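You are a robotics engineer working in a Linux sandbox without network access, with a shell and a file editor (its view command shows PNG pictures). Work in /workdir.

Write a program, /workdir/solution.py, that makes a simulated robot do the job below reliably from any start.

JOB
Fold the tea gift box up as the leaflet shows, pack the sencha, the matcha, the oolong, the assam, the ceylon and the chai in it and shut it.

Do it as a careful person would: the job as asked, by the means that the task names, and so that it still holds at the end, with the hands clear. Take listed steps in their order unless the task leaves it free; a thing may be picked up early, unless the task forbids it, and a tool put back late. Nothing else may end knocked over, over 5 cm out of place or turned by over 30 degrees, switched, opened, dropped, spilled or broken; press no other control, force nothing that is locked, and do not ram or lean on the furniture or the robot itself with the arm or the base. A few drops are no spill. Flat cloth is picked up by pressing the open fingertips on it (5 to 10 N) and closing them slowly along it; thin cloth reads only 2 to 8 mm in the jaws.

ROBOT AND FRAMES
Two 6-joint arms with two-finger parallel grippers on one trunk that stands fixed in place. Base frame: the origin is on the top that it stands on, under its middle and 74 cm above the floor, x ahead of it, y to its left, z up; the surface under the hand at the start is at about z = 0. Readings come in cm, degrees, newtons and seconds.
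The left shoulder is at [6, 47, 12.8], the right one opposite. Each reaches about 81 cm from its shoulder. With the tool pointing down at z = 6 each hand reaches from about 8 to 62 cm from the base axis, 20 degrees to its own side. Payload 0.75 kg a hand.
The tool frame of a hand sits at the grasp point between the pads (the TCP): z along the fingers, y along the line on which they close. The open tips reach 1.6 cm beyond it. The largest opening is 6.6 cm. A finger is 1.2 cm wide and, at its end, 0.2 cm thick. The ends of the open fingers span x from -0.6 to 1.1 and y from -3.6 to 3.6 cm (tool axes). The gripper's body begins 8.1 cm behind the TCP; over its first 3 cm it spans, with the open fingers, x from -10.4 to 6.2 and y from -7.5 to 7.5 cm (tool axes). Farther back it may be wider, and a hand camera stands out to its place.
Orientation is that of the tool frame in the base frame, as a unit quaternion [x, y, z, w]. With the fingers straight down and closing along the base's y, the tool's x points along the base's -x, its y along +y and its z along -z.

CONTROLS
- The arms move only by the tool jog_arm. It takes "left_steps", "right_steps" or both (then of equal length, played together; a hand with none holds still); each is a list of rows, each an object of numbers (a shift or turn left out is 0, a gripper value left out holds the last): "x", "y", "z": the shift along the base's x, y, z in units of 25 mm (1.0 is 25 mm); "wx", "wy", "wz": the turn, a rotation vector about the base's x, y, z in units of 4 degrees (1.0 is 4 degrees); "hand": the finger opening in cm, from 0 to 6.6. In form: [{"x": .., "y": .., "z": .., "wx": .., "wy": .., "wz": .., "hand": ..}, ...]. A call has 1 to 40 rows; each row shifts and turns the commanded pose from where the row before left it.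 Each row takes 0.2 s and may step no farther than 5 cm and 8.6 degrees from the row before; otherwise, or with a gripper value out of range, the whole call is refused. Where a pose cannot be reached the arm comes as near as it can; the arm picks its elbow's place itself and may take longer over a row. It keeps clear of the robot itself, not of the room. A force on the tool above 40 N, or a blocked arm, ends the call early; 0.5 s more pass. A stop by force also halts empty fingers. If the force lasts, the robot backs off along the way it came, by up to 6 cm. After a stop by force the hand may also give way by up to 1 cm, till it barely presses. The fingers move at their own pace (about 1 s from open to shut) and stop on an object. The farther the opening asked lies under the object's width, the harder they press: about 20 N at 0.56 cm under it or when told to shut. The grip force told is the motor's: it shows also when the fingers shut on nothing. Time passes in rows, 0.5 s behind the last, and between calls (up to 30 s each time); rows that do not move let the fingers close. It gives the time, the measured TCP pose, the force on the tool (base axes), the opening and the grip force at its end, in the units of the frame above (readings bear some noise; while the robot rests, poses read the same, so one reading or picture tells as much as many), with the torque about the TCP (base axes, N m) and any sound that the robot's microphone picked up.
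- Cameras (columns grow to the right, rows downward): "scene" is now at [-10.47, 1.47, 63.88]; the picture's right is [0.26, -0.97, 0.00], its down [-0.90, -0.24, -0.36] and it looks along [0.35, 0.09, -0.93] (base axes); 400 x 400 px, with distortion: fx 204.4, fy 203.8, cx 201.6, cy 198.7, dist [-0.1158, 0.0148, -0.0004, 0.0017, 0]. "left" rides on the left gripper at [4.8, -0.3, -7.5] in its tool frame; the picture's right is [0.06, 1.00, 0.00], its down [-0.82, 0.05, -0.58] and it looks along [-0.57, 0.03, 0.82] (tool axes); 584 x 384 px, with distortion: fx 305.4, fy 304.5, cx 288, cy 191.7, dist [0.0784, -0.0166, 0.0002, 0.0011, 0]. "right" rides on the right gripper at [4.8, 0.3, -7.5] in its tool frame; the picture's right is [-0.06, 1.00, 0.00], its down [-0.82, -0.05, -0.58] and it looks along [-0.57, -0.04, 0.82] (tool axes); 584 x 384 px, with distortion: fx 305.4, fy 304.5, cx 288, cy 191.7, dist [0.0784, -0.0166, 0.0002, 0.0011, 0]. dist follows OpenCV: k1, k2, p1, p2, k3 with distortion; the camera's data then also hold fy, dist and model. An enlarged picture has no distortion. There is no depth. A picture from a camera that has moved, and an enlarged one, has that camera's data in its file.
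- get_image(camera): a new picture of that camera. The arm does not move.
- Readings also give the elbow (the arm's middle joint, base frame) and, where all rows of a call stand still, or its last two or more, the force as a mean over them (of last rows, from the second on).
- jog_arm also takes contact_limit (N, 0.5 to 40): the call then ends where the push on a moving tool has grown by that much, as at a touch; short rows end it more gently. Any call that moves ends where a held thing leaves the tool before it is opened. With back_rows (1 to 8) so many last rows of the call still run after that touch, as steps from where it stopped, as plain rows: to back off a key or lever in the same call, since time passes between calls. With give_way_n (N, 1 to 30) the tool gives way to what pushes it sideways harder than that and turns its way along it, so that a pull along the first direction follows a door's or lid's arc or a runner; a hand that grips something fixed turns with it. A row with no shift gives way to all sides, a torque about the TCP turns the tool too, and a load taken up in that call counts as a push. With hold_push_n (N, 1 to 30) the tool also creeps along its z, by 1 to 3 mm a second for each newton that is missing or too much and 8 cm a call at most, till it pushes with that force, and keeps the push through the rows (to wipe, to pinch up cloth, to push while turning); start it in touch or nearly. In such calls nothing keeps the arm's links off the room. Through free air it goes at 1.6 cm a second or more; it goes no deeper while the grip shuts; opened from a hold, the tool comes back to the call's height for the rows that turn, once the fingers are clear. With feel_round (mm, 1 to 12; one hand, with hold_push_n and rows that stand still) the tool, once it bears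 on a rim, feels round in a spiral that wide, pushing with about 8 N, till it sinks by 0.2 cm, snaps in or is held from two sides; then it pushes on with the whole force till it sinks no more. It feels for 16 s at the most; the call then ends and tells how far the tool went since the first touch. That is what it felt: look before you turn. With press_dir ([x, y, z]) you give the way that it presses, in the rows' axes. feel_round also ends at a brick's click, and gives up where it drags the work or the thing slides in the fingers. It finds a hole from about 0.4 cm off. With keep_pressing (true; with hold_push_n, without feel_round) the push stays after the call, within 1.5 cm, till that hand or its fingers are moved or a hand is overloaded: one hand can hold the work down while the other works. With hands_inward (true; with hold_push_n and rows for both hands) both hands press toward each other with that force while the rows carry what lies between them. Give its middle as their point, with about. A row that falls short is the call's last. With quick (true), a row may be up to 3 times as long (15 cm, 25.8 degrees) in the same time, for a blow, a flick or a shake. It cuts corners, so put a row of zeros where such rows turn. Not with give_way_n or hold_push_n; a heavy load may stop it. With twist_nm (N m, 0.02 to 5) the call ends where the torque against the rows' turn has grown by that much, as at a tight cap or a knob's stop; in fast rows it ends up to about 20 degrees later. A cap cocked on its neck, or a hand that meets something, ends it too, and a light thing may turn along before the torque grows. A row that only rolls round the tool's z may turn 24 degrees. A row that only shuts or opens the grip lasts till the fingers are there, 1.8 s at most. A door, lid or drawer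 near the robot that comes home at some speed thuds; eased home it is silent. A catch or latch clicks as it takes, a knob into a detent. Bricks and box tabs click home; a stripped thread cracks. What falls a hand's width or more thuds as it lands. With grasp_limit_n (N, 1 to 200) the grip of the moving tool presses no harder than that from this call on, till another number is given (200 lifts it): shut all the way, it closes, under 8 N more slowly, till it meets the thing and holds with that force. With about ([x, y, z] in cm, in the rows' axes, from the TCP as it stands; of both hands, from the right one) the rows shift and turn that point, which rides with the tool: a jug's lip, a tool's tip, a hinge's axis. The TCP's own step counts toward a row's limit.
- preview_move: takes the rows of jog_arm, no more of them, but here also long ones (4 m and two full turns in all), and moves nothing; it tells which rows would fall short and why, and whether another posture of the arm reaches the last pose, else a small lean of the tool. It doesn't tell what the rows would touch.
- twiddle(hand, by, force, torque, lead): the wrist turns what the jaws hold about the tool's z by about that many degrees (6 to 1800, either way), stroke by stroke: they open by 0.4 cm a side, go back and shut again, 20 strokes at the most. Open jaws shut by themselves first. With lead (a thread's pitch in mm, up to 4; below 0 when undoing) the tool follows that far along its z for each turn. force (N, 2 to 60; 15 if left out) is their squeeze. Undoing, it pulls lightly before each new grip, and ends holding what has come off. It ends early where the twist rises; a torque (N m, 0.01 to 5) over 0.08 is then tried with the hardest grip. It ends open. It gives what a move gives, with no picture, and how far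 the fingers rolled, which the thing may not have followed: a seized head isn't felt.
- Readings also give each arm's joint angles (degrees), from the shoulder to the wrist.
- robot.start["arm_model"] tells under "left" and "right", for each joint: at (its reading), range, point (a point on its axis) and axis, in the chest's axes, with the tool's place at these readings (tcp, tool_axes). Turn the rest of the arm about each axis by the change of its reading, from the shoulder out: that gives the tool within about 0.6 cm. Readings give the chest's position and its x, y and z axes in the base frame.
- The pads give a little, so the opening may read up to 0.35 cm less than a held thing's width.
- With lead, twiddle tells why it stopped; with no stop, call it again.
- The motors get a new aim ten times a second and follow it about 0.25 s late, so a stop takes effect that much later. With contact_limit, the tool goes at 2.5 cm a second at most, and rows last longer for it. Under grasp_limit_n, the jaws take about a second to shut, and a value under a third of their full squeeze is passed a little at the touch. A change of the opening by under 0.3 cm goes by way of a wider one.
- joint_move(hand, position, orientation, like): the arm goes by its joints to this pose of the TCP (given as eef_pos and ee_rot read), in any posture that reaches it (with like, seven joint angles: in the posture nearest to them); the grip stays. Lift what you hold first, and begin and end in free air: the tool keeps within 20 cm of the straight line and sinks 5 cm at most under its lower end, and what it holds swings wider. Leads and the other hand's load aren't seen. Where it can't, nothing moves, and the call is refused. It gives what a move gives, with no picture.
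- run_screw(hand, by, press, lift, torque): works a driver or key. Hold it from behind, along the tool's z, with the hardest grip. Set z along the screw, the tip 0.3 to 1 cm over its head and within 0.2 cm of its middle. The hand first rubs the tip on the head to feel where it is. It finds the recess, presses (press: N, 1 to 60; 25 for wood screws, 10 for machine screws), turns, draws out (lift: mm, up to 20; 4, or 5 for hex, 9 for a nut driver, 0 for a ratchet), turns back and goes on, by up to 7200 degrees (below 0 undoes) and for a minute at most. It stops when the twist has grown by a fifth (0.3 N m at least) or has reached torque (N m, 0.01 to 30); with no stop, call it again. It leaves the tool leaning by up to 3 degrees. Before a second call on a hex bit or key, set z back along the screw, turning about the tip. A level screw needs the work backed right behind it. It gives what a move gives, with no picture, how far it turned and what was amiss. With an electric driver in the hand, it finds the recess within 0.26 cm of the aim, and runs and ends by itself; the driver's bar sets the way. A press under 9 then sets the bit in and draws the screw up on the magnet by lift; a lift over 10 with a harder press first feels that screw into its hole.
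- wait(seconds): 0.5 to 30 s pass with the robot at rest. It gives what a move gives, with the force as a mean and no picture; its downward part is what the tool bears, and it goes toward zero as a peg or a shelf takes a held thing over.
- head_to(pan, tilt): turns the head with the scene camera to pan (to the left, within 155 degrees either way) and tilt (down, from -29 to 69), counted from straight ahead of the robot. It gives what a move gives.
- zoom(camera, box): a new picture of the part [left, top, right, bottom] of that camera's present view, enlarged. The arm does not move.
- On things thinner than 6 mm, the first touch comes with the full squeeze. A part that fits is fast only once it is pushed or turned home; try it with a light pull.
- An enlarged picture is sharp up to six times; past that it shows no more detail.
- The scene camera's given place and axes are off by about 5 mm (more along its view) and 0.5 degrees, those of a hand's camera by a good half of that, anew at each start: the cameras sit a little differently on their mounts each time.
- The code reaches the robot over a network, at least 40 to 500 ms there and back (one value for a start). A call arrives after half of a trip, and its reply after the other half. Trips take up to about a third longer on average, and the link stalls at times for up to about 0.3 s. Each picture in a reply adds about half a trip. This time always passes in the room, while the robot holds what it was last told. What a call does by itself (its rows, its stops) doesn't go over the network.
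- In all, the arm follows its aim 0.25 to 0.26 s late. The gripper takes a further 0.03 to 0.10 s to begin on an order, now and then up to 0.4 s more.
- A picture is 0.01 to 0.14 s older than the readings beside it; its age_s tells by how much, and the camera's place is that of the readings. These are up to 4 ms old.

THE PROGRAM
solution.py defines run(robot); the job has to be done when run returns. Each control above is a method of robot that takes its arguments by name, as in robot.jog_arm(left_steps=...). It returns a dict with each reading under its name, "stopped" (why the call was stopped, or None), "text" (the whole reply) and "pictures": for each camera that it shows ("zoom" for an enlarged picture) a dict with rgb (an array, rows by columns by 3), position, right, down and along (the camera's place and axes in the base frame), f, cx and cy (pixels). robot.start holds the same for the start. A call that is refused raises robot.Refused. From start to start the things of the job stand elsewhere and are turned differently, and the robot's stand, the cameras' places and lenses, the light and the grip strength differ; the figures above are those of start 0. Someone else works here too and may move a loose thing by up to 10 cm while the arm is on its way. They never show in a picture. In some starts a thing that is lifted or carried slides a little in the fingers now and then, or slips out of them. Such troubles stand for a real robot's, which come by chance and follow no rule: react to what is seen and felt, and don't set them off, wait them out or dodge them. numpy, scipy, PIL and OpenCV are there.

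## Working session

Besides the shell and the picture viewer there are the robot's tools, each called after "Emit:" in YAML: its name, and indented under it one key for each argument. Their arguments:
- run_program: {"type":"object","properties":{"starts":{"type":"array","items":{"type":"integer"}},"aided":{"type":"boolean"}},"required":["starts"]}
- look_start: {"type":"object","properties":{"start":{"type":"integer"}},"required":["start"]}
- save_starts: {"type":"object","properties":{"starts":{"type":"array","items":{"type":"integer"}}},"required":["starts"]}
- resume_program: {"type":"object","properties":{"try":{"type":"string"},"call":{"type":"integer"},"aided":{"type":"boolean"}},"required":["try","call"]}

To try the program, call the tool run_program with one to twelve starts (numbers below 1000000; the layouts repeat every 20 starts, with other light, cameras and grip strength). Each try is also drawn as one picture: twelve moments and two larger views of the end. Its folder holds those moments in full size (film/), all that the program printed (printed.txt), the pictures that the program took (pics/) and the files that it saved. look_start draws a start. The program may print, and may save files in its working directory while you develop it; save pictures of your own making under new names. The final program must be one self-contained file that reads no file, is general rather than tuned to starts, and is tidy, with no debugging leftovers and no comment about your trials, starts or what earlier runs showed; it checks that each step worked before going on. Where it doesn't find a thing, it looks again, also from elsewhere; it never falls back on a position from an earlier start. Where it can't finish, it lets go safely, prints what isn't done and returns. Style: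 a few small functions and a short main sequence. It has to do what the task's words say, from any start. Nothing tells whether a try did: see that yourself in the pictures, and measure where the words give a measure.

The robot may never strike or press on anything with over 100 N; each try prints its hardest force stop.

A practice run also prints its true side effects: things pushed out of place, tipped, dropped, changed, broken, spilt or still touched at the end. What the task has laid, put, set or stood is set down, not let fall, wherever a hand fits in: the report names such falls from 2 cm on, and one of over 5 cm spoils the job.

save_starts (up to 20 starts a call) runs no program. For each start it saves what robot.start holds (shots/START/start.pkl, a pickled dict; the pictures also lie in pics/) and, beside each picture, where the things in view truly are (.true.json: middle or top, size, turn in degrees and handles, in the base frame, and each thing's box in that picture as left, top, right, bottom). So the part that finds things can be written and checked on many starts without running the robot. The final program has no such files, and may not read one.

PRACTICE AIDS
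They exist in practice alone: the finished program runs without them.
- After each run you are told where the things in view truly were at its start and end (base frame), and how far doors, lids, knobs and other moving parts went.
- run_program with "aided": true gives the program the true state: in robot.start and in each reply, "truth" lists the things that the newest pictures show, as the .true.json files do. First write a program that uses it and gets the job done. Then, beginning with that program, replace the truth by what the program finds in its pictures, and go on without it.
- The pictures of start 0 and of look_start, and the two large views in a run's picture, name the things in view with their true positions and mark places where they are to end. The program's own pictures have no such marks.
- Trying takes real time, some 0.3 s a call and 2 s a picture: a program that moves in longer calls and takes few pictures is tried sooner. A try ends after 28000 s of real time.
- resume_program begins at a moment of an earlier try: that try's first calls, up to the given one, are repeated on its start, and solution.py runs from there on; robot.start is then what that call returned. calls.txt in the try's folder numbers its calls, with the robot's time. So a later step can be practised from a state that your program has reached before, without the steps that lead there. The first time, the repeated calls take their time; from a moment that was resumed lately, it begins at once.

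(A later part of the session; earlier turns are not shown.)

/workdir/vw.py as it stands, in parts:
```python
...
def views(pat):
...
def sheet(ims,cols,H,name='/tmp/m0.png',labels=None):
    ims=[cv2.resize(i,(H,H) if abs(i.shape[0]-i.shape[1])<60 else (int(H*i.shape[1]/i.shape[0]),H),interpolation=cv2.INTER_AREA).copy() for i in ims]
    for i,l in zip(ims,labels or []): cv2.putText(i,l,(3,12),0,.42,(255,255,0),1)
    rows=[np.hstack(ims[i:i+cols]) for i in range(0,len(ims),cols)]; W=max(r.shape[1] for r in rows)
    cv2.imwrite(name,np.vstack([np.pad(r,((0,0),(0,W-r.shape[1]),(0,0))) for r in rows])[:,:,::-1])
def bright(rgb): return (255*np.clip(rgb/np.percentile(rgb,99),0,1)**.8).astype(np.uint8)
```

```bash
cd /workdir; cat base.py arm.py
```

```text
import re
from collections import namedtuple
from contextlib import suppress
from itertools import product

import cv2
import numpy as np
from scipy.linalg import block_diag
from scipy.ndimage import gaussian_filter1d, map_coordinates, maximum_filter1d
from scipy.optimize import least_squares, linear_sum_assignment
from scipy.spatial.transform import Rotation

SIDE = {"left": 1, "right": -1}
UP = np.array([0.0, 0.0, 1.0])

# ---------------------------------------------------------------- geometry


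def unit(v):
    return np.asarray(v, float) / np.linalg.norm(v)


def turn(axis, degrees):
    return cv2.Rodrigues(unit(axis) * np.radians(degrees))[0]


def pose(position, axes=np.eye(3)):
    frame = np.eye(4)
    frame[:3, :3], frame[:3, 3] = axes, position
    return frame


def turn_about(point, axis, degrees):
    axes = turn(axis, degrees)
    return pose(point - axes @ point, axes)


def carry(frame, points):
    return np.asarray(points, float) @ frame[:3, :3].T + frame[:3, 3]


def nudge(six, pivot):
    """A shift (cm) and a turn (rotation vector, degrees) about the pivot."""
    axes = cv2.Rodrigues(np.radians(six[3:]))[0]
    return pose(six[:3] + pivot - axes @ pivot, axes)


def between(start, end):
    """The shift and turn that take one pose to another."""
    return np.r_[end[:3, 3] - start[:3, 3], Rotation.from_matrix(end[:3, :3] @ start[:3, :3].T).as_rotvec(degrees=True)]


# ---------------------------------------------------------------- the arms

JOINTS = [0, 1, 3, 4, 5, 6]  # the third of the seven readings is no joint
LAG = np.array([0.2, 0.55, 0.55, 0.4, 0.45, 0.25])  # degrees that friction keeps each joint behind its aim
STIFFNESS = np.array([1.2, 4.5, 4.5, 2.0, 3.0, 1.0])  # N m per degree
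PLAY = np.diag([0.08, 0.08, 0.08, 0.4, 0.4, 0.3]) ** 2  # how far the hand strays from its calibration
TIP = np.array([0.39, 0.0, 1.56])  # the middle of the shut fingers' end, in the tool frame
OPEN = 6.6
MAST_BERTH = 12.0  # how far a passing hand keeps from the trunk

# A stretch of a hand's way: the tool's true pose at its end, its push there (N), cm a row, the jaws' opening.
Leg = namedtuple("Leg", "pose push step width", defaults=(np.zeros(3), 4.0, None))


class Failure(Exception):
    """A step of the job can't be done."""


def as_row(step):
    return dict(zip(("x", "y", "z", "wx", "wy", "wz"), (step / [2.5, 2.5, 2.5, 4, 4, 4]).tolist()))


def finger_edges(width):
    """Points on the fingers' outlines as the hand camera sees them, the edges' directions and the finger's side."""
    lines = [((0.88, 0, 1.55), (-0.1, 0, 1.57)), ((-0.1, 0, 1.57), (-1.6, 0.41, -2.5)),
             ((1.49, 1.51, -1.5), (0.88, 0.2, 1.55))]
    rows = [(((1 - t) * a + t * b + (0, width / 2, 0)) * (1, s, 1), (b - a) * (1, s, 1), s)
            for s in (1, -1) for a, b in np.array(lines) for t in np.linspace(0.15, 0.85, 10)]
    return map(np.array, zip(*rows))


def camera_mount(view, tool, width):
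    """The hand camera's place in the tool frame, found from where the fingers show."""
    mount = np.linalg.inv(tool) @ view.place
    points, along, side = finger_edges(width)
    shift = np.zeros(3)
    for reach in (25, 10, 4):
        at, on, *moved = (view.pixels(points + d, pose(shift) @ mount) for d in (0, 0.01 * along, *(-0.01 * np.eye(3))))
        normal = (on - at) @ [[0, 1], [-1, 0]] * side[:, None]
        normal /= np.linalg.norm(normal, axis=1, keepdims=True)
        steps = np.arange(-reach, reach + 1)
        light = sample(view.light, at[:, None] + steps[None, :, None] * normal[:, None])
        rise = np.maximum(np.diff(light), 0) * (light[:, :-1] < 0.5)
        peak = rise * (np.abs(np.arange(2 * reach) - rise.argmax(1)[:, None]) <= 2)
        off = peak @ (steps[:-1] + 0.5) / (peak.sum(1) + 1e-9)
        slopes = np.stack([((m - at) * normal).sum(1) / 0.01 for m in moved], 1)
        good = peak.sum(1) > 0.1
        shift += least_squares(lambda d: np.r_[(slopes @ d - off)[good], (shift + d) / 0.3], np.zeros(3), loss="cauchy").x
    return pose(shift) @ mount


class Arm:
    """One arm: where its hand truly is, and which aims take it along a way."""

    def __init__(self, hand, start):
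        self.hand, self.side = hand, SIDE[hand]
        model = start["arm_model"][hand]
        self.zero, self.range, self.axes, self.points = (
            np.array(model[k], float)[JOINTS] for k in ("at", "range", "axis", "point"))
        self.points += start["chest position"]
        self.range[2, 0] = 15  # the elbow is never quite stretched
        self.home = pose(np.add(model["tcp"], start["chest position"]),
                         Rotation.from_matrix(np.transpose(model["tool_axes"])).as_matrix())
        self.bias = np.zeros(9)  # of the six joints and of the arm's foot
        self.bias_spread = np.diag([1.2, 1.2, 1.2, 2.5, 2, 2.5, 0.9, 0.9, 0.3]) ** 2
        self.stray = np.zeros(6)
        self.sag = np.array([0, -0.5, -0.45, 0, -0.15, 0])  # degrees that its weight takes each joint off its aim
        self.read(start)
        self.restart()
        self.mount = camera_mount(View(start["pictures"][hand]), self.reading, self.width)

    def chain(self, joints):
        """The tool's pose at these joint angles, and how each joint shifts and turns it (per degree)."""
        frame, axes, points = np.eye(4), [], []
        for axis, point, angle in zip(self.axes, self.points, joints - self.zero):
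            axes.append(frame[:3, :3] @ axis)
            points.append(carry(frame, point))
            frame = frame @ turn_about(point, axis, angle)
        tool = frame @ self.home
        return tool, np.hstack([np.radians(np.cross(axes, tool[:3, 3] - points)), axes]).T

    def solve(self, target, joints):
        """The joint angles near the given ones that put the tool at the target."""
        weight = np.array([1, 1, 1, 0.3, 0.3, 0.3])
        for _ in range(40):
            tool, slopes = self.chain(joints)
            miss, slopes = between(tool, target) * weight, slopes * weight[:, None]
            if np.abs(miss).max() < 0.004:
                break
            step = np.linalg.solve(slopes.T @ slopes + 2e-4 * np.eye(6), slopes.T @ miss)
            joints = np.clip(joints + step / max(1, np.abs(step).max() / 15), *self.range.T)
        return joints

    def true_pose(self, joints):
        tool = pose(self.bias[6:]) @ self.chain(joints + self.bias[:6])[0]
        return nudge(self.stray, tool[:3, 3]) @ tool

    def joints_for(self, target, joints):
        target = pose(-self.bias[6:]) @ nudge(-self.stray, target[:3, 3]) @ target
        return self.solve(target, joints + self.bias[:6]) - self.bias[:6]

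    def read(self, reply):
        self.reading = pose(reply[self.hand + "_eef_pos"], Rotation.from_quat(reply[self.hand + "_ee_rot"]).as_matrix())
        self.joints = self.solve(self.reading, np.array(reply[self.hand + "_joint angles"])[JOINTS])
        self.tool = self.true_pose(self.joints)
        self.width = reply[self.hand + "_width"]
        self.force = np.array(reply[self.hand + "_wrist_force"])

    def row(self, leg):
        """The row that takes the tool to the end of a short leg, in spite of friction."""
        wish = self.joints_for(leg.pose, self.wish)
        lean = np.degrees(self.chain(wish)[1][:3].T @ leg.push) / 100 / STIFFNESS
        self.drag = np.clip(self.drag + (wish + lean - self.wish - self.lean) / 0.12, -1, 1)
        self.wish, self.lean, self.goal, self.push = wish, lean, leg.pose, leg.push
        step = between(self.aim, self.chain(wish + lean + LAG * self.drag + self.sag)[0])
        step /= max(1, np.linalg.norm(step[:3]) / 4.9, np.linalg.norm(step[3:]) / 8.5)
        self.aim = nudge(step, self.aim[:3, 3]) @ self.aim
        return as_row(step) if leg.width is None else as_row(step) | {"hand": float(leg.width)}

    def divide(self, way):
        """The way in legs of one row each."""
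        legs = [Leg(self.goal, self.push)]
        for leg in way:
            start, push = legs[-1][:2]
            span = between(start, leg.pose)
            count = max(np.linalg.norm(span[:3]) / leg.step, np.linalg.norm(span[3:]) / 7,
                        np.linalg.norm(leg.push - push) / 7, 0.01)
            legs += [leg._replace(pose=nudge(span * t, start[:3, 3]) @ start, push=push + t * (leg.push - push))
                     for t in np.linspace(0, 1, int(np.ceil(count)) + 1)[1:]]
        return legs[1:]

    def restart(self):
        """Goes on from where the arm stands."""
        self.aim, self.goal, self.wish = self.reading, self.tool, self.joints
        self.push, self.lean, self.drag = np.zeros(3), np.zeros(6), np.zeros(6)

    def learn_sag(self):
        """After a move through free air: aims off by what the joints fell short."""
        self.sag = np.clip(self.sag + 0.5 * np.clip(self.wish - self.joints, -0.6, 0.6), -1.5, 1.5)

    def tip(self, offset=0.0):
        return carry(self.tool, TIP + (0, offset, 0))


def hand_pose(tip, pointing, closing, offset=0.0):
    """The tool's pose with the fingers' end (or a point `offset` beside it) at `tip`."""
    z = unit(pointing)
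    y = unit(closing - z * np.dot(closing, z))
    axes = np.column_stack([np.cross(y, z), y, z])
    return pose(tip - axes @ (TIP + (0, offset, 0)), axes)


class Station:
    """The robot with its two arms, and what is known of the box."""

    def __init__(self, robot):
        self.robot = robot
        self.arms = {hand: Arm(hand, robot.start) for hand in SIDE}
        self.overview = View(robot.start["pictures"]["scene"])
        self.scene_shift = np.eye(4)
        self.clicks = 0
        self.box = {name: 0.0 for name in NAMES[1:]}

    def take(self, reply):
        self.clicks += str(reply.get("heard")).count("click")
        for arm in self.arms.values():
            arm.read(reply)
        return reply

    def frame(self, panel="floor", **angles):
        """Where a panel is, or where it would be with these creases folded so."""
        return panel_frames({**self.box, **angles})[panel]

    def spot(self, hand, x, y, z):
        """A point given in the box's axes, with y counted toward the hand's own side."""
        return carry(self.frame(), (x, SIDE[hand] * y, z))

    def finger(self, hand, tip, tilt, swing, twist=None, offset=0.0):
        """The hand's pose with its fingers' end at `tip`.

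        It leans by `tilt` toward its own side, turned by `swing` toward the lid. The jaws' line is turned
        by `twist` in the same way; `offset` picks a point on it, outward from the middle."""
        s = SIDE[hand]
        lean, jaws = (turn(UP, self.box["yaw"] - s * a)[:, 1] for a in (swing, swing if twist is None else twist))
        pointing = -UP * np.cos(np.radians(tilt)) - s * lean * np.sin(np.radians(tilt))
        return hand_pose(tip, pointing, jaws, s * offset)

    def over(self, hand, target, height=7.0, width=None):
        """A way up, across at that height and down to the target."""
        def raised(at):
            return pose(UP * max(0.0, height + 3.3 * abs(at[2, 1]) - carry(at, TIP)[2])) @ at

        if np.abs(between(self.arms[hand].goal, target)).max() < 1:
            return [Leg(target, width=width)]
        start, end = raised(self.arms[hand].goal), raised(target)
        half_way = nudge(between(start, end) / 2, start[:3, 3]) @ start
        if start[:3, 0] @ end[:3, 0] < -0.6:  # the wrist turns the way round that it can
            half_way = self.finger(hand, carry(half_way, TIP), 0, 0, 90)
        half_way[0, 3] = max(half_way[0, 3], np.sqrt(max(0, MAST_BERTH ** 2 - half_way[1, 3] ** 2)))
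        return [Leg(start), Leg(half_way), Leg(end, width=width), Leg(target, step=3)]

    def move(self, ways, free=False, laden=False):
        """Takes hands along their ways, side by side. With `free` they end in free air."""
        todo = {hand: self.arms[hand].divide(way) for hand, way in ways.items() if way}
        while todo:
            done = min(40, max(map(len, todo.values())))
            reply = self.take(self.robot.jog_arm(**{
                hand + "_steps": [*map(self.arms[hand].row, legs[:done]), *[{"x": 0}] * (done - len(legs))]
                for hand, legs in todo.items()}))
            if reply["stopped"] or "out of reach" in reply["text"]:
                holds = {hand: [Leg(arm.goal, arm.push)] for hand, arm in self.arms.items() if hand not in todo and arm.push.any()}
                for arm in self.arms.values():
                    arm.restart()
                if laden or "left the tool" not in reply["text"]:
                    raise Failure("a move was stopped")
                done = int(re.search(r"row (\d+)", reply["text"])[1])  # a finger only lost its touch with the card
                todo = {hand: legs[min(done, len(legs)) - 1:] for hand, legs in todo.items()} | holds
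            else:
                todo = {hand: legs[done:] for hand, legs in todo.items() if legs[done:]}
        for hand in ways if free else ():
            self.arms[hand].learn_sag()

    def can_reach(self, hand, targets):
        arm = self.arms[hand]
        aims = [arm.aim] + [arm.chain(arm.joints_for(target, arm.wish) + arm.sag)[0] for target in targets]
        rows = [as_row(between(*pair)) for pair in zip(aims, aims[1:])]
        return "short" not in self.robot.preview_move(**{hand + "_steps": rows})["text"]

    def renew_aim(self, hand):
        """Tells a hand in free air its aim outright; a broken-off call leaves it in doubt."""
        aim = self.arms[hand].aim
        with suppress(self.robot.Refused):
            self.take(self.robot.joint_move(hand=hand, position=aim[:3, 3].tolist(),
                                            orientation=Rotation.from_matrix(aim[:3, :3]).as_quat().tolist(),
                                            like=np.insert(self.arms[hand].joints, 2, 0).tolist()))

    def settle(self, hand, within=0.12):
        """Corrects a hand that stands in free air till it is at its goal."""
        arm = self.arms[hand]
        for _ in range(2):
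            if np.linalg.norm(arm.tool[:3, 3] - arm.goal[:3, 3]) > within:
                self.move({hand: [Leg(arm.goal)]}, free=True)

    def hand_view(self, hand):
        arm = self.arms[hand]
        view = View(self.robot.get_image(camera=hand)["pictures"][hand])
        view.place = arm.tool @ arm.mount
        return view

    def scene_view(self, points):
        """An enlarged picture of the part of the scene that holds these points."""
        pixels = self.overview.pixels(points, self.scene_shift @ self.overview.place)
        middle, half = (pixels.max(0) + pixels.min(0)) / 2, np.ptp(pixels, axis=0).max() / 2 + 6
        box = np.clip(np.r_[middle - half, middle + half], 0, np.tile(self.overview.light.shape[::-1], 2))
        return View(self.robot.zoom(camera="scene", box=box.astype(int).tolist())["pictures"]["zoom"], self.scene_shift)

    def look(self, panels=(), guesses=()):
        """Finds anew where the box lies and how far these panels are folded; `guesses` are other ways it may stand."""
        for _ in range(2):
            states = [{**self.box, **guess} for guess in ({}, *guesses)]
            view = self.scene_view(np.vstack([box_corners(state) for state in states]))
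            fits = [fit_folds(view, place_box(view, state, 5), panels) for state in states]
            _, quality, state = max(fits, key=lambda fit: fit[0])
            if quality > 0.33:
                self.box = state
                return quality
            view = self.scene_view(np.vstack([box_corners(self.box) + shift for shift in ((12, 12, 0), (-12, -12, 0))]))
            self.box = place_box(view, self.box, 14)
        raise Failure("the box isn't seen")

    def calibrate(self, hand):
        """Learns from the blank in the hand's picture how the arm truly stands."""
        arm = self.arms[hand]
        arm.stray = np.zeros(6)
        view = self.hand_view(hand)
        view.place = arm.true_pose(arm.joints) @ arm.mount
        tool = arm.true_pose(arm.joints)
        slopes = np.hstack([arm.chain(arm.joints)[1], np.eye(6)[:, :3]])
        spread = slopes @ arm.bias_spread @ slopes.T + PLAY
        _, shift, quality, left = fit_box(view, self.box, {}, spread, tool[:3, 3])
        seen = shift @ tool
        gain = arm.bias_spread @ slopes.T @ np.linalg.inv(spread)
        arm.bias += gain @ between(tool, seen)
        arm.bias_spread -= gain @ (spread - left) @ gain.T
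        arm.stray = between(arm.true_pose(arm.joints), seen)
        arm.tool = seen
        arm.goal = arm.true_pose(arm.wish)
        return quality, between(tool, seen), arm.stray
```

```bash
cd /workdir; cat dbg.py mk.sh e2.py sec.py summ.py; cat /tmp/tr.py; cat vw.py
```

```text
def draw(view,state,shift=np.eye(4),col=(255,0,0),im=None,k=1):
    if im is None: im=cv2.resize((255*(view.rgb/255.)**.7).astype(np.uint8),None,fx=k,fy=k,interpolation=cv2.INTER_CUBIC)
    place=shift@view.place
    at,n=edge_pixels(view,state,place,*visible_edges(state,place[:3,3]))
    for p in at: cv2.circle(im,tuple(np.rint((p+.5)*k-.5).astype(int)),1 if k>1 else 0,col,-1)
    return im
def true_state(truth,state=None):
    s=dict(state or {n:0. for n in NAMES[1:]})
    M={'front wall':'front','wall top':'rim','inner wall':'inner','back wall':'back','lid flap':'flap','left lid wing':'left wing','right lid wing':'right wing'}
    for t in truth or []:
        if t['name']=='tea gift box': s.update(x=t['centre'][0],y=t['centre'][1],yaw=t['yaw']+90)
        elif 'now' in t: n=t['name'][13:]; s[M.get(n,n)]=t['now']
    return s
import pickle
np.set_printoptions(precision=2,suppress=True,linewidth=200)
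def fm(v,n=2): return ','.join(f'{x:.{n}f}' for x in v)
def log(*a):
    with open('log.txt','a') as f: print(*a,file=f)
SHORT={'left side':'LS','right side':'RS','left front ear':'LFE','right front ear':'RFE','left back ear':'LBE','right back ear':'RBE','left wing':'LW','right wing':'RW'}
def brief(s,old=None): return ' '.join(f'{SHORT.get(k,k)}={v:.1f}' if k in('x','y') else f'{SHORT.get(k,k)}={v:.0f}' for k,v in s.items() if abs(v-(old or {}).get(k,0))>(.12 if k in('x','y') else 1.4 if k!='yaw' else .6))
class Spy:
    """wraps robot: counts calls, keeps truth"""
    def __init__(s,robot): s.robot=robot; s.start=robot.start; s.n=0; s.Refused=robot.Refused; s.true=true_state(robot.start.get('truth')); s.last=robot.start; s.seen={}; s.told={}; s.views=[]; s.things={}
    def __getattr__(s,name):
        def call(**kw):
            s.n+=1; r=getattr(s.robot,name)(**kw)
            if name=='preview_move': return r
            s.last={**s.last,**r}
            s.true=true_state(r.get('truth'),s.true); s.seen={k:v for k,v in true_state(r.get('truth'),{'_':0}).items() if k!='_'}
            s.things.update({t['name']:t for t in r.get('truth') or []})
            extra=[l for l in r['text'].split('\n') if l and not l.startswith(('time_s','left','right','chest','head','stopped','stops so','taken')) and 'times; it has' not in l]
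            if 'short' in r['text'] or 'near' in r['text']: log('  TEXT',[l for l in r['text'].split('\n') if 'short' in l or 'near' in l])
            pass
            if r.get('stopped'): log('  STOP',r['stopped'][:150])
            if extra and name not in('zoom',): log('  ',str(extra)[:200])
            return r
        return call
    def news(s):
        t=brief(s.seen,s.told); 
        for k in s.seen:
            if brief({k:s.seen[k]},s.told): s.told[k]=s.seen[k]
        return t
def trace(st,label='',hands=('left','right')):
    F=np.linalg.inv(st.frame()) if 'x' in st.box else np.eye(4); out=[]
    for h in hands:
        a=st.arms[h]; out.append(f"{h[0]} {fm(carry(F,a.tip()),1)} e {fm(F[:3,:3]@(a.tip()-carry(a.goal,TIP)),1)} F {fm(F[:3,:3]@a.force,0)}"+(f" w{a.width:.1f}" if .05<a.width<6.5 else ''))
    log(f"#{st.robot.n} {st.robot.last.get('time_s',0):.0f}s {label}",' | '.join(out),'|',st.robot.news())
SNAPS={}
def snap(st):
    SNAPS[st.robot.n]=pickle.dumps(({k:v for k,v in st.__dict__.items() if k not in('robot','arms','overview') and not callable(v)},{h:a.__dict__ for h,a in st.arms.items()},st.robot.true,{k:v for k,v in st.overview.__dict__.items() if k in('place','lens','dist')}))
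TRUST=False
PEEKS=True
FINE=0
PEEK=None
def fine(n,p=None):
    global FINE,PEEK; FINE=n; PEEK=p
def peek(st,p):
    if isinstance(p,str): return st.hand_view(p)
    st.scene_view(carry(st.frame(),np.array(p[:3])+p[3]*np.array([[1,1,0],[-1,-1,0],[1,-1,0],[-1,1,0]])))
def begin(robot):
    robot=Spy(robot)
    if STATE is None or robot.start['time_s']<5:
        st=Station(robot)
    else:
        import base64
        d,arms,true,ov=pickle.loads(base64.b64decode(STATE[1])); robot.n=STATE[0]; robot.true=true
        st=Station.__new__(Station); st.clicks=0; st.__dict__.update(d); st.robot=robot; st.arms={}
        st.overview=View.__new__(View); st.overview.__dict__.update(ov,light=np.zeros((400,400)))
        for h,a in arms.items(): st.arms[h]=Arm.__new__(Arm); st.arms[h].__dict__.update(a)
    mv,cal,look,sv,hv=st.move,st.calibrate,st.look,st.scene_view,st.hand_view
    def move(ways,*a,**k):
        if FINE and len(ways)==1 and len(list(ways.values())[0])>1 and 'FAKE' not in globals():
            (h,way),=ways.items(); groups=[]
            for leg in way:
                if groups and leg is groups[-1][-1]: groups[-1].append(leg)
                else: groups.append([leg])
            groups=[sum(groups[i:i+FINE],[]) for i in range(0,len(groups),FINE)]
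            for g in groups:
                try: r=mv({h:g},*a,**(k if g is groups[-1] else {x:v for x,v in k.items() if x!='free'}))
                finally:
                    if PEEK: peek(st,PEEK)
                    trace(st,'.',[h]); snap(st)
                if r: break
            return r
        try: return mv(ways,*a,**k)
        finally: trace(st,'',list(ways)); snap(st)
    def calibrate(h):
        r=cal(h); log(f'#{robot.n} cal {h}',r[0],'shift',fm(r[1],1),'stray',fm(r[2],1)); snap(st); return r
    def truth():
        t=dict(robot.true)
        if hasattr(st,'offset'):
            for k,d in st.offset.items(): t[k]+=d
        return t
    def keep(v,kind):
        if robot.true.get('x') and not hasattr(st,'offset') and not np.allclose(st.scene_shift,np.eye(4)): st.offset={k:st.box[k]-robot.true[k] for k in('x','y','yaw')}
        robot.views.append(dict(n=robot.n,kind=kind,rgb=v.rgb,place=v.place,lens=v.lens,dist=v.dist,box=dict(st.box),true=truth(),seen=list(robot.seen),things=dict(robot.things),tools={h:(a.tool,a.width) for h,a in st.arms.items()})); return v
    def look2(*a,**k):
        before=dict(st.box); r=look(*a,**k); t=truth(); asked=list(a[0]) if a else []
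        if 'x' in t and 'FAKE' not in globals():
            robot.views[-1].update(asked=asked,fit=dict(st.box))
            off={k:st.box[k]-t[k] for k in robot.seen}
            bad=max(abs(off.get('x',0)),abs(off.get('y',0)),abs(off.get('yaw',0))/5.5,*[abs(off.get(k,0))/20 for k in asked])>.45
            log(f'#{robot.n} look{" BAD" if bad else ""} q{r:.2f}',robot.news(),'| off',brief({k:v for k,v in off.items() if k in asked+['x','y','yaw']}),'| unseen',brief({k:st.box[k] for k in asked if k not in robot.seen}))
            if TRUST: st.box.update({k:t[k] for k in robot.seen if bad or k not in('x','y','yaw')})
        else: log(f'#{robot.n} look',r,brief(st.box))
        snap(st); return r
    st.move,st.calibrate,st.look=move,calibrate,look2
    st.scene_view=lambda p:keep(sv(p),'scene'); st.hand_view=lambda h:keep(hv(h),h)
    return st
def logged(f):
    def g(st,*a):
        tag=f.__name__+' '+' '.join(x for x in a if isinstance(x,str)); log(f'== {tag} #{st.robot.n}')
        try: return f(st,*a)
        except Failure as e: log(f'!! {tag}: {e}'); raise
    g.__name__=f.__name__; return g
for _n in 'lift_ear wedge_side straighten_ear fold_side seesaw fold_front_ear sweep_back_ear raise_front roll_front lock_front raise_back fold_flap fold_wing shut_lid lid_is_down press_lid pack_tin pick_tin set_tin_down back_off'.split(): globals()[_n]=logged(globals()[_n])
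_survey=survey
def survey(st):
    tins=_survey(st)
    if 'FAKE' in globals(): return fake.survey(st)
    T={k:np.array([*(np.array(st.robot.things[k]['centre'][:2])+[st.offset['x'],st.offset['y']]),0]) for k in LID_TINTS if k in st.robot.things} if hasattr(st,'offset') else {}
    bad=[k for k in T if k not in tins or np.linalg.norm(tins[k][:2]-T[k][:2])>1.2]
    log(f'#{st.robot.n} survey','BAD '+' '.join(bad) if bad else '',' '.join(f"{k[:2]}({fm(carry(np.linalg.inv(st.frame()),v)[:2],1)})" for k,v in (T or tins).items()))
    if TRUST: tins.update({k:T[k] for k in bad})
    return tins
def run(robot):
    st=begin(robot)
    try: main(st); log('DONE')
    except Failure as e: log('FAILURE',e)
    finally: pickle.dump(SNAPS,open('snaps.pkl','wb')); pickle.dump(st.robot.views,open('views.pkl','wb'))
STATE=None
#!/bin/bash
# mk.sh [-r RUN CALL] 'python statements for main(st)' : build a dev solution.py (optionally with a resumed state)
cd /workdir
if [ "$1" = "-r" ]; then R=$2; C=$3; shift 3; fi
cat base.py vis.py see.py find.py tins.py arm.py job.py dbg.py > solution.py
if [ -f "$1" ]; then cat "$1" >> solution.py; else printf 'def main(st):\n    %s\n' "$1" >> solution.py; fi
if [ -n "$R" ]; then python3 - <<PY >> solution.py
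import pickle,base64,glob
d=pickle.load(open(sorted(glob.glob('/workdir/runs/$R*/snaps.pkl'),key=len)[0],'rb'))
print('STATE=',repr(($C,base64.b64encode(d[$C]).decode())))
PY
fi
python3 -m py_compile solution.py
def main(st):
    get_ready(st); fold_sides(st); fold_front(st); fold_back(st); pack_tins(st); shut_box(st)
"""sec.py RUN STARTS step [nth] : prints the log section(s) of a step"""
import sys,glob,re
run,starts,step=int(sys.argv[1]),sys.argv[2].split(','),sys.argv[3]; nth=sys.argv[4].split(',') if len(sys.argv)>4 else None
for s in starts:
  for d in sorted(glob.glob(f'/workdir/runs/{run:03d}_start{s}')):
    print('##',d.split('/')[-1]); on=False; k=0
    for l in open(d+'/log.txt'):
        if l.startswith('=='):
            on=bool(re.search(step,l)); k+=on; on=on and (nth is None or str(k) in nth)
        if on and ' cal ' not in l: print(re.sub(r'\s+\| off\s+\| unseen\s*$','',re.sub(r' \d+s ',' ',l.rstrip()).replace(' | unseen',' |u')).rstrip(' |u')[:190])
"""summ.py RUN [from-step]: per start, the steps with the truth after them"""
import sys,glob,re
for d in sorted(glob.glob(f'/workdir/runs/{int(sys.argv[1]):03d}_*')):
    print('##',d.split('/')[-1]); out=[]; state={}
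    AB={'lift_ear':'lift','wedge_side':'wedge','straighten_ear':'str','fold_side':'side','fold_front_ear':'fear','sweep_back_ear':'bear','raise_front':'raise','roll_front':'roll','lock_front':'lock','raise_back':'back','fold_flap':'flap','fold_wing':'wing','shut_lid':'shut','pack_tin':'tin'}
    for l in open(d+'/log.txt'):
        l=l.rstrip()
        if l.startswith('=='):
            w=l.split()
            if w[1] in('pick_tin','set_tin_down'): continue
            out.append(' ['+AB.get(w[1],w[1])+(' '+w[2][:2] if w[1]=='pack_tin' else '')+w[-1]+']')
        elif l.startswith('!!'): out.append('!'+l.split(':')[1][:22])
        elif 'STOP' in l and 'left the tool' not in l: out.append('STOP')
        elif ' look BAD' in l or 'survey BAD' in l: out.append('BAD'+l.split()[0])
        elif l.startswith(('FAILURE','DONE')): out.append(l)
    print(' '.join(out))
import sys; sys.path.insert(0,'/workdir')
from vw import *
keys=['left back ear','right back ear','left wing','right wing','back','lid','flap','left side','right side']
for s in sys.argv[2].split(','):
    print('##',s); last=None
    for v in views(f'{int(sys.argv[1]):03d}_start{s}'):
        if v['kind']!='scene' or not re.search(sys.argv[3],v['step']): continue
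        t=' '.join(f"{v['true'][k]:5.1f}" if k in v['seen'] else '    -' for k in keys)
        if t!=last: print(f"{v['n']:4d} {v['step'][:20]:20s}",t, ' pose %.1f %.1f %.0f'%(v['true']['x'],v['true']['y'],v['true']['yaw']))
        last=t
"""helpers for saved views"""
import sys,pickle,glob,numpy as np,cv2,re
sys.path.insert(0,'/workdir')
def views(pat):
    out=[]
    for d in sorted(glob.glob(f'/workdir/runs/{pat}')):
        try: V=pickle.load(open(d+'/views.pkl','rb'))
        except FileNotFoundError: continue
        steps=[(int(l.split('#')[-1]),' '.join(l.split()[1:-1])) for l in open(d+'/log.txt') if l.startswith('==')]
        for v in V:
            v['run']=d.split('/')[-1]; v['step']=([s for n,s in steps if n<v['n']] or ['ready'])[-1]; out.append(v)
    return out
def mkview(S,v):
    P=v['place']; return S.View(dict(rgb=v['rgb'],position=P[:3,3],right=P[:3,0],down=P[:3,1],along=P[:3,2],f=v['lens'][0,0],fy=v['lens'][1,1],cx=v['lens'][0,2],cy=v['lens'][1,2],dist=v['dist']))
def sheet(ims,cols,H,name='/tmp/m0.png',labels=None):
    ims=[cv2.resize(i,(H,H) if abs(i.shape[0]-i.shape[1])<60 else (int(H*i.shape[1]/i.shape[0]),H),interpolation=cv2.INTER_AREA).copy() for i in ims]
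    for i,l in zip(ims,labels or []): cv2.putText(i,l,(3,12),0,.42,(255,255,0),1)
    rows=[np.hstack(ims[i:i+cols]) for i in range(0,len(ims),cols)]; W=max(r.shape[1] for r in rows)
    cv2.imwrite(name,np.vstack([np.pad(r,((0,0),(0,W-r.shape[1]),(0,0))) for r in rows])[:,:,::-1])
def bright(rgb): return (255*np.clip(rgb/np.percentile(rgb,99),0,1)**.8).astype(np.uint8)
```

```bash
cd /workdir; python3 sec.py 070 13 'lift_ear|straighten|sweep_back_ear|back_off|wedge' | cut -c1-170 | head -150
```

```text
## 070_start13
== wedge_side left #11
== lift_ear left #11
#12  r 3.6,-2.8,0.5 e 0.1,-0.2,0.2 F 1,1,28 | l 9.2,9.6,2.0 e -0.1,0.1,-0.2 F -0,-1,2
#14  l 9.3,9.6,1.1 e 0.0,0.1,0.1 F -1,4,10
#15  l 9.1,9.0,1.2 e 0.1,-0.0,0.1 F -2,14,5
#16  l 3.9,6.3,3.8 e -4.1,-2.3,-0.6 F 4,-4,-2 | x=16.3 LBE=7
#17  l 11.0,13.0,2.7 e 0.0,-0.0,0.1 F -5,2,1 w3.2
#18 look q0.64  | off
== lift_ear left #18
#19  l 8.9,9.5,2.1 e -0.3,-0.1,-0.0 F 1,0,3
#21  l 9.0,9.5,1.1 e -0.3,-0.0,0.1 F 0,1,8
#22  l 9.0,9.0,1.1 e -0.0,-0.1,0.1 F -2,14,6
#23  l 6.0,7.7,3.7 e -1.8,-0.9,-0.6 F 5,-2,-3 | LBE=77 LS=7
#24  l 11.0,13.0,2.7 e 0.0,0.0,0.0 F -5,2,1 w3.2 | LBE=37 LS=3
#25 look BAD q0.64  | off LBE=-11
#26  l 11.1,13.0,2.7 e 0.1,-0.0,0.1 F -5,2,1 w3.2
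#28  l 9.2,12.8,2.0 e 4.2,2.1,0.8 F 18,14,11 w3.1 | x=15.8 y=4.4 yaw=-4 LBE=39
#29  l 3.7,7.6,5.1 e 3.0,0.5,0.9 F 7,9,12 w3.3 | yaw=-3 LBE=144 LS=67
#30  l 2.4,9.7,8.5 e -0.0,-0.0,-0.0 F -0,-1,-4 w3.2 | LBE=82 LS=35
#31 look q0.60  | off
== straighten_ear left #31
#31
#32  l 6.7,8.4,4.1 e -0.0,-0.1,0.1 F -3,3,3 w3.6
#33  l 6.8,8.4,4.0 e 0.0,-0.2,0.1 F -1,3,1 w0.2
#34  l 9.0,10.4,6.8 e -0.2,-0.2,-0.0 F 0,-1,-3 w2.6 | x=15.6 yaw=-2 LBE=22 LS=43
#35 look q0.56  | off y=-0.1 LBE=2 LS=-5
== straighten_ear left #35
#35
#36  l 8.8,9.4,2.6 e -0.1,-0.1,-0.0 F -3,3,1 w3.6
#37  l 8.8,9.3,2.5 e -0.1,-0.1,-0.1 F -5,5,3 w0.2 | LBE=24 LS=40
#38  l 9.1,10.6,6.7 e -0.1,0.0,-0.1 F 0,0,-4 w2.6 | LBE=17 LS=45
#39 look q0.58  | off LS=-4
== straighten_ear left #39
#39
#40  l 9.0,9.5,2.4 e -0.1,-0.0,-0.1 F -2,3,2 w3.6
#41  l 9.1,9.4,2.4 e -0.0,-0.1,-0.1 F -5,6,3 w0.2 | LS=43
#42  l 9.3,10.7,6.7 e 0.1,0.1,-0.0 F 1,-1,-4 w2.6 | LBE=12 LS=46
#43 look q0.60  | off LBE=-3
== sweep_back_ear right #123
#124  l -0.2,3.1,0.4 e -0.2,0.1,0.1 F 1,2,24 | r 7.5,-11.7,5.6 e 0.2,-0.3,0.0 F 0,1,2 | y=15.9
#125  r 7.5,-11.7,5.6 e 0.2,-0.3,-0.0 F 1,-3,2
#126  r 7.5,-11.7,5.3 e 0.2,-0.4,-0.3 F 0,-4,0
#127  r 5.3,-5.4,6.1 e 0.6,-0.3,-1.0 F 0,2,-3 | x=14.5 yaw=-16 RBE=65
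#128  l 5.0,20.6,12.1 e 0.0,0.2,0.1 F -0,1,-4 | r 19.1,-35.9,12.6 e -0.0,-0.2,0.6 F 4,4,-1 | y=16.1
#129 look q0.78  | off y=-0.1 |u RBE=66
== sweep_back_ear right #129
#130  l -0.3,3.1,0.4 e -0.3,0.1,0.1 F -1,2,29 | r 7.2,-11.6,5.3 e -0.1,-0.2,-0.3 F 0,0,2
#131  r 7.2,-11.6,5.3 e -0.1,-0.2,-0.3 F 0,-0,2
#132  r 7.2,-11.6,5.2 e -0.1,-0.3,-0.4 F 0,-4,0
#133  r 5.5,-5.5,6.1 e 0.7,-0.4,-1.0 F -0,2,-4 | x=14.3 yaw=-17 RBE=68
#134  l 4.7,20.6,12.0 e -0.1,0.1,0.0 F 0,-0,-4 | r 20.5,-35.5,12.8 e -0.0,-0.2,0.8 F 3,5,-0 | y=16.3
#135 look q0.78  | off x=0.2 y=-0.2 |u RBE=69
== sweep_back_ear right #135
#136  l -0.3,3.1,0.4 e -0.3,0.1,0.1 F -1,-1,22 | r 7.1,-11.8,5.4 e -0.2,-0.4,-0.2 F -1,0,2
#137  r 7.1,-11.8,5.3 e -0.2,-0.4,-0.3 F -1,0,2
#138  r 7.1,-11.7,5.3 e -0.2,-0.3,-0.3 F -0,-2,1 | rim=88
#139  r 5.7,-5.3,6.3 e 0.9,-0.2,-0.8 F -1,2,-4 | x=14.0 yaw=-18
#140  l 4.5,20.6,12.1 e -0.1,0.2,0.1 F 0,-1,-4 | r 21.6,-35.2,12.7 e 0.2,-0.1,0.7 F 3,4,0 | y=16.5
#141 look q0.77  | off  |u RBE=69
FAILURE the right back ear panel won't fold
```

```bash
cd /workdir; python3 summ.py 070 | cut -c1-900; python3 /tmp/tr.py 070 13 '.'
```

```text
## 070_start10
 [wedge#11]  [lift#11]  [str#24]  [side#28]  [seesaw#37]  [side#49]  [fear#59]  [fear#68]  [raise#78]  [roll#93]  [lock#101]  [bear#114]  [bear#120]  [back#126]  [flap#138]  [wing#148]  [wing#155]  [tin se#165]  [tin ma#180]  [tin oo#195]  [tin as#210]  [tin ce#225]  [tin ch#240]  [shut#255] BAD#270  [lid_is_down#285] DONE
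## 070_start11
 [wedge#11]  [lift#11]  [str#25]  [side#29]  [seesaw#36]  [side#48]  [fear#59]  [fear#68]  [raise#77]  [roll#91]  [lock#98]  [bear#109]  [bear#114]  [back#120]  [flap#132]  [wing#141]  [wing#150]  [tin se#163]  [tin ma#178]  [tin oo#193]  [tin as#208]  [tin ce#223]  [tin ch#238] ! the tin is gone  [back_off#241]  [shut#264]  [lid_is_down#297] DONE
## 070_start13
 [wedge#11]  [lift#11]  [lift#18] BAD#25  [str#31]  [str#35]  [str#39]  [side#43]  [seesaw#50]  [side#62]  [fear#73]  [fear#82]  [raise#91]  [roll#103]  [lock#110]  [bear#123]  [bear#129]  [bear#135] FAILURE the right back ear panel won't fold
## 070_start14
 [wedge#11]  [lift#11]  [str#25]  [side#29]  [seesaw#36]  [side#48]  [fear#58]  [fear#67]  [raise#76]  [roll#88]  [lock#95]  [bear#108]  [bear#114]  [back#120]  [flap#132]  [wing#141]  [wing#148]  [tin se#160]  [tin ma#177]  [tin oo#196]  [tin as#211]  [tin ce#226]  [tin ch#241]  [shut#256]  [lid_is_down#288] DONE
## 070_start16
 [wedge#11]  [lift#11]  [str#25]  [side#29]  [seesaw#36]  [side#48]  [fear#58]  [fear#67]  [raise#76]  [roll#89]  [lock#96]  [bear#109]  [bear#115]  [back#121]  [flap#133]  [wing#142]  [wing#149]  [tin se#161]  [tin ma#176]  [tin oo#191]  [tin as#206]  [tin ce#221]  [tin ch#236]  [shut#251]  [lid_is_down#281] DONE
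## 070_start17
 [wedge#11]  [lift#11]  [str#25]  [side#29]  [seesaw#38]  [side#51]  [fear#62]  [fear#71]  [raise#80]  [roll#94]  [lock#102]  [bear#115]  [bear#121]  [back#128]  [flap#140]  [wing#150]  [wing#157]  [tin se#167]  [tin ma#182]  [tin oo#197]  [tin as#212]  [tin ce#227]  [tin ch#242]  [shut#257]  [lid_is_down#290] DONE
## 070_start18
 [wedge#11]  [lift#11]  [lift#19]  [str#32]  [side#36]  [seesaw#45]  [side#57]  [fear#67]  [fear#76]  [raise#85]  [roll#98]  [lock#105]  [bear#118]  [bear#124]  [back#131]  [flap#143]  [wing#152]  [wing#159]  [tin se#171]  [tin ma#186]  [tin oo#201]  [tin as#216]  [tin ce#231]  [tin ch#246]  [shut#261] STOP ! a move was stopped  [back_off#287] BAD#293  [shut#293]  [lid_is_down#322] DONE
## 070_start19
 [wedge#11]  [lift#11]  [str#25]  [side#29]  [seesaw#37]  [side#49]  [fear#59]  [fear#68]  [raise#77]  [roll#92]  [lock#99]  [bear#112]  [bear#118]  [back#122]  [flap#134]  [wing#143]  [wing#150]  [tin se#162]  [tin ma#175]  [tin oo#193]  [tin as#208]  [tin ce#223]  [tin ch#238] ! the tin is gone  [back_off#241]  [shut#264]  [lid_is_down#295] DONE
## 070_start5
 [wedge#11]  [lift#11]  [str#24]  [side#28]  [seesaw#37]  [side#49]  [fear#60]  [fear#69]  [raise#78]  [roll#91]  [lock#99]  [bear#112]  [bear#118]  [back#124]  [flap#136]  [wing#145]  [wing#152]  [tin se#164]  [tin ma#179]  [tin oo#194] ! the tin is out of rea  [back_off#216] ! the tin is out of rea  [back_off#246] ! the tin is out of rea  [back_off#276] ! the tin is out of rea  [back_off#306] ! the tin is out of rea  [back_off#336] ! the oolong can't be p FAILURE the oolong can't be packed
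## 070_start7
 [wedge#11]  [lift#11]  [str#24]  [side#28]  [seesaw#36]  [side#48]  [fear#58]  [fear#67]  [raise#76]  [roll#89]  [lock#96]  [bear#109]  [bear#115]  [back#121]  [flap#133]  [wing#142]  [wing#151]  [tin se#163]  [tin ma#176]  [tin oo#191]  [tin as#206]  [tin ce#221]  [tin ch#236]  [shut#251]  [lid_is_down#284] DONE
## 070_start8
 [wedge#11]  [lift#11]  [str#24]  [side#28]  [seesaw#35]  [side#47]  [fear#57]  [fear#66]  [raise#75]  [roll#87]  [lock#94]  [bear#107]  [bear#113]  [back#120]  [flap#132]  [wing#141]  [wing#149]  [tin se#161]  [tin ma#176]  [tin oo#189]  [tin as#204]  [tin ce#217]  [tin ch#232]  [shut#247] STOP ! a move was stopped  [back_off#273] BAD#279  [lid_is_down#279]  [press_lid#282] STOP ! a move was stopped FAILURE a move was stopped
## 070_start9
 [wedge#11]  [lift#11]  [lift#19] BAD#32  [str#32]  [side#36]  [seesaw#43]  [side#55]  [fear#65]  [fear#74]  [raise#83]  [roll#98]  [lock#106]  [bear#119]  [bear#125]  [back#131]  [flap#143]  [wing#152]  [wing#161]  [tin se#174]  [tin ma#188]  [tin oo#203]  [tin as#218]  [tin ce#233]  [tin ch#248]  [shut#263]  [lid_is_down#293] DONE
## 13
   2 ready                  0.0   0.0     -     -     -     -     -  -0.0  -0.0  pose 16.5 4.8 -7
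  18 lift_ear left          6.7   0.3  -0.0     -   0.2  -0.2     -   0.3   0.2  pose 15.6 4.3 -7
  25 lift_ear left         36.9   0.3  -0.0     -   0.2  -0.2     -   3.0   0.2  pose 15.6 4.3 -7
  31 lift_ear left         82.2   0.6     -   0.0   0.6  -0.7     -  35.0   0.2  pose 15.1 4.0 -3
  35 straighten_ear left   22.1   0.6  -0.0     -   0.5  -0.6     -  42.7   0.2  pose 14.9 4.1 -2
  39 straighten_ear left   16.8   0.6  -0.0     -   0.4  -0.5     -  45.1   0.2  pose 14.9 4.1 -2
  43 straighten_ear left   12.4   0.6  -0.0     -   0.4  -0.4     -  46.5   0.2  pose 14.9 4.1 -2
  50 fold_side left         1.2   1.4     -   0.5   1.2  -1.5     -  80.4   0.4  pose 14.9 3.9 -2
  54 seesaw right           1.3     -   0.3     -  -0.9     -     -  81.5     -  pose 14.8 16.3 -17
  59 seesaw right           1.8   1.3     -     -   2.3     -     -  80.2  21.0  pose 15.0 16.3 -16
  62 seesaw right           1.8   1.3     -   9.8   1.5     -     -  80.1  21.0  pose 14.9 16.2 -16
  65 fold_side right        1.8   1.3   0.3     -   1.6   1.8     -  80.1  21.0  pose 14.9 16.2 -16
  73 fold_side right        1.8  -4.2   0.3     -   1.1   2.4     -  80.1  79.6  pose 14.9 16.2 -16
  75 fold_front_ear right   1.8  -4.2   0.3   9.8  -0.1   0.1   0.5  80.1     -  pose 14.7 16.6 -16
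  82 fold_front_ear right   1.8  -4.1   0.4   9.7  -0.2   0.2   0.5  80.1     -  pose 14.7 16.3 -15
  84 fold_front_ear left    1.8  -4.1   0.4   9.7  -0.2   0.2   0.5     -  78.0  pose 14.7 16.3 -15
  91 fold_front_ear left    1.9  -4.1   0.4   9.7  -1.4   1.1   0.5     -  77.9  pose 14.7 16.3 -15
 103 raise_front left       2.3  -4.1   0.4   9.6  -0.1   2.9   0.4     -  74.5  pose 14.6 16.0 -15
 107 roll_front left          -  -4.1     -   9.6   0.3   0.7     -     -  89.7  pose 14.3 15.5 -15
 113 lock_front left        2.3     -     -     -     -     -     -  88.6  90.5  pose 14.2 15.3 -14
 123 lock_front left        2.3     -   0.4     -  -0.0     -     -  89.2     -  pose 14.2 15.4 -14
 129 sweep_back_ear right   2.3     -   0.4     -   0.0     -     -  88.9     -  pose 13.8 15.7 -16
```

```bash
cd /workdir; cat > /tmp/a.py <<'E'
import sys; sys.path.insert(0,'/workdir')
from vw import *
V=[v for v in views('070_start13') if v['kind']=='scene' and v['n']>=50]
V=[v for v in V if v['n'] in (54,59,62,113,123,129,135,141)]
print([v['n'] for v in V])
sheet([bright(v['rgb']) for v in V],4,460,labels=[f"{v['n']} {v['step']}" for v in V])
E
python3 /tmp/a.py; python3 sec.py 070 13,14 'seesaw' | cut -c1-170; python3 sec.py 070 14,16 'sweep_back_ear right' | cut -c1-170
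```

```text
[54, 59, 62, 113, 123, 129, 135, 141]
## 070_start13
== seesaw right #50
#51  l 0.0,8.6,2.5 e 0.0,0.1,0.0 F 1,-1,2 w3.6 | r 9.9,-28.0,12.5 e -0.0,-0.2,0.5 F 4,3,-1 | y=4.1 yaw=-1
#52  l -0.1,8.6,2.3 e -0.1,0.1,-0.2 F -1,-0,3 w0.2 | y=4.6 yaw=-2
#53  l 1.7,20.4,2.8 e -0.1,-0.0,0.3 F 3,-5,-2 w0.2 | y=16.7 yaw=-17 LFE=-6
#54 look q0.56  | off
#55  r -0.3,-10.1,0.5 e -0.3,-0.3,0.2 F 1,-2,20 | x=15.4 y=16.9 RS=2
#56  l -0.2,1.6,13.8 e -0.0,-0.1,0.1 F -4,8,-2 w0.2 | x=14.7 y=14.5 LS=82 RS=45 back=3
#57  r 3.7,-14.5,4.2 e -0.2,-0.5,-0.5 F 0,7,-3 w3.2 | y=13.8 yaw=-15 LS=88 RS=24 back=-0
#58  l -0.1,8.4,2.8 e 0.1,-0.0,0.3 F 3,-4,-1 w0.2 | x=15.7 y=16.7 yaw=-16 LS=80 RS=21 back=2
#59 look q0.50  | off x=0.1 RS=-4
#60  l -0.2,8.3,2.8 e 0.0,-0.1,0.3 F 5,-3,-2 w0.2
#61  l 0.1,9.1,7.3 e 0.3,0.1,0.4 F 0,-1,-4 w2.6 | RW=10
#62 look q0.60  | off RS=-3
## 070_start14
== seesaw right #36
#37  l -0.1,8.7,2.3 e -0.1,0.2,-0.1 F -0,-0,2 w3.6 | r 2.9,-34.2,12.4 e -0.1,-0.2,0.4 F 6,3,-0 | y=8.6 yaw=11
#38  l -0.1,8.5,2.3 e -0.1,-0.0,-0.2 F -0,-2,4 w0.2 | x=15.1 y=9.1 yaw=10 LS=80
#39  l 4.1,15.1,2.6 e 0.0,0.1,0.1 F 1,-5,-2 w0.2 | x=14.8 y=16.5 yaw=-15
#40 look q0.60  | off
#41  r -0.3,-10.0,0.5 e -0.3,-0.2,0.2 F -1,-1,20 | y=16.7
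#42  l 0.0,1.7,13.6 e 0.1,0.1,-0.0 F -5,8,-0 w0.2 | x=14.1 y=14.3 LS=84 RS=45 back=14 front=2
#43  r 3.9,-14.2,4.1 e 0.0,-0.1,-0.5 F 0,7,-3 w3.2 | y=13.5 LS=89 RS=21 back=2 RW=2
#44  l -0.0,8.3,2.7 e 0.0,0.0,0.2 F 3,-2,-0 w0.2 | x=14.8 y=16.5 LS=81 back=-1
#45 look q0.58  | off y=-0.1 RS=-3
#46  l 0.1,8.3,2.7 e 0.2,-0.1,0.2 F -3,4,0 w0.2 | x=15.0 y=16.3
#47  l 0.1,9.1,7.2 e 0.2,0.0,0.3 F 1,-0,-4 w2.6
#48 look q0.63  | off RS=-2
## 070_start14
== sweep_back_ear right #108
#109  l -0.2,3.1,0.4 e -0.2,0.1,0.1 F -0,-1,19 | r 7.2,-11.4,5.9 e -0.1,-0.0,0.3 F -0,0,2
#110  r 7.2,-11.4,5.9 e -0.1,-0.0,0.3 F 0,1,2
#111  r 7.2,-11.4,5.7 e -0.1,-0.1,0.1 F 0,2,4
#112  r 5.3,-5.3,6.4 e 0.5,-0.2,-0.7 F -1,0,-4 | RBE=95
#113  l 4.9,20.5,12.0 e 0.0,0.1,0.0 F -0,0,-4 | r 18.1,-36.0,12.5 e -0.1,0.0,0.5 F 4,5,0 | y=15.6
#114 look q0.79  | off yaw=-1 |u RBE=93
## 070_start16
== sweep_back_ear right #109
#110  l -0.2,2.9,0.4 e -0.2,-0.1,0.1 F -0,2,28 | r 7.5,-11.6,5.6 e 0.2,-0.2,0.0 F -1,0,1 | yaw=-15
#111  r 7.5,-11.6,5.6 e 0.2,-0.2,-0.0 F -0,-1,2
#112  r 7.5,-11.5,5.5 e 0.2,-0.1,-0.1 F -1,-0,2
#113  r 5.3,-5.4,6.4 e 0.6,-0.3,-0.7 F 0,0,-4 | RBE=95
#114  l 3.6,20.4,12.2 e -0.1,0.3,0.2 F 1,-0,-4 | r 19.0,-36.0,13.0 e 0.2,-0.1,1.0 F 2,5,-0 | y=16.5
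#115 look q0.72  | off yaw=1 |u RBE=93
```

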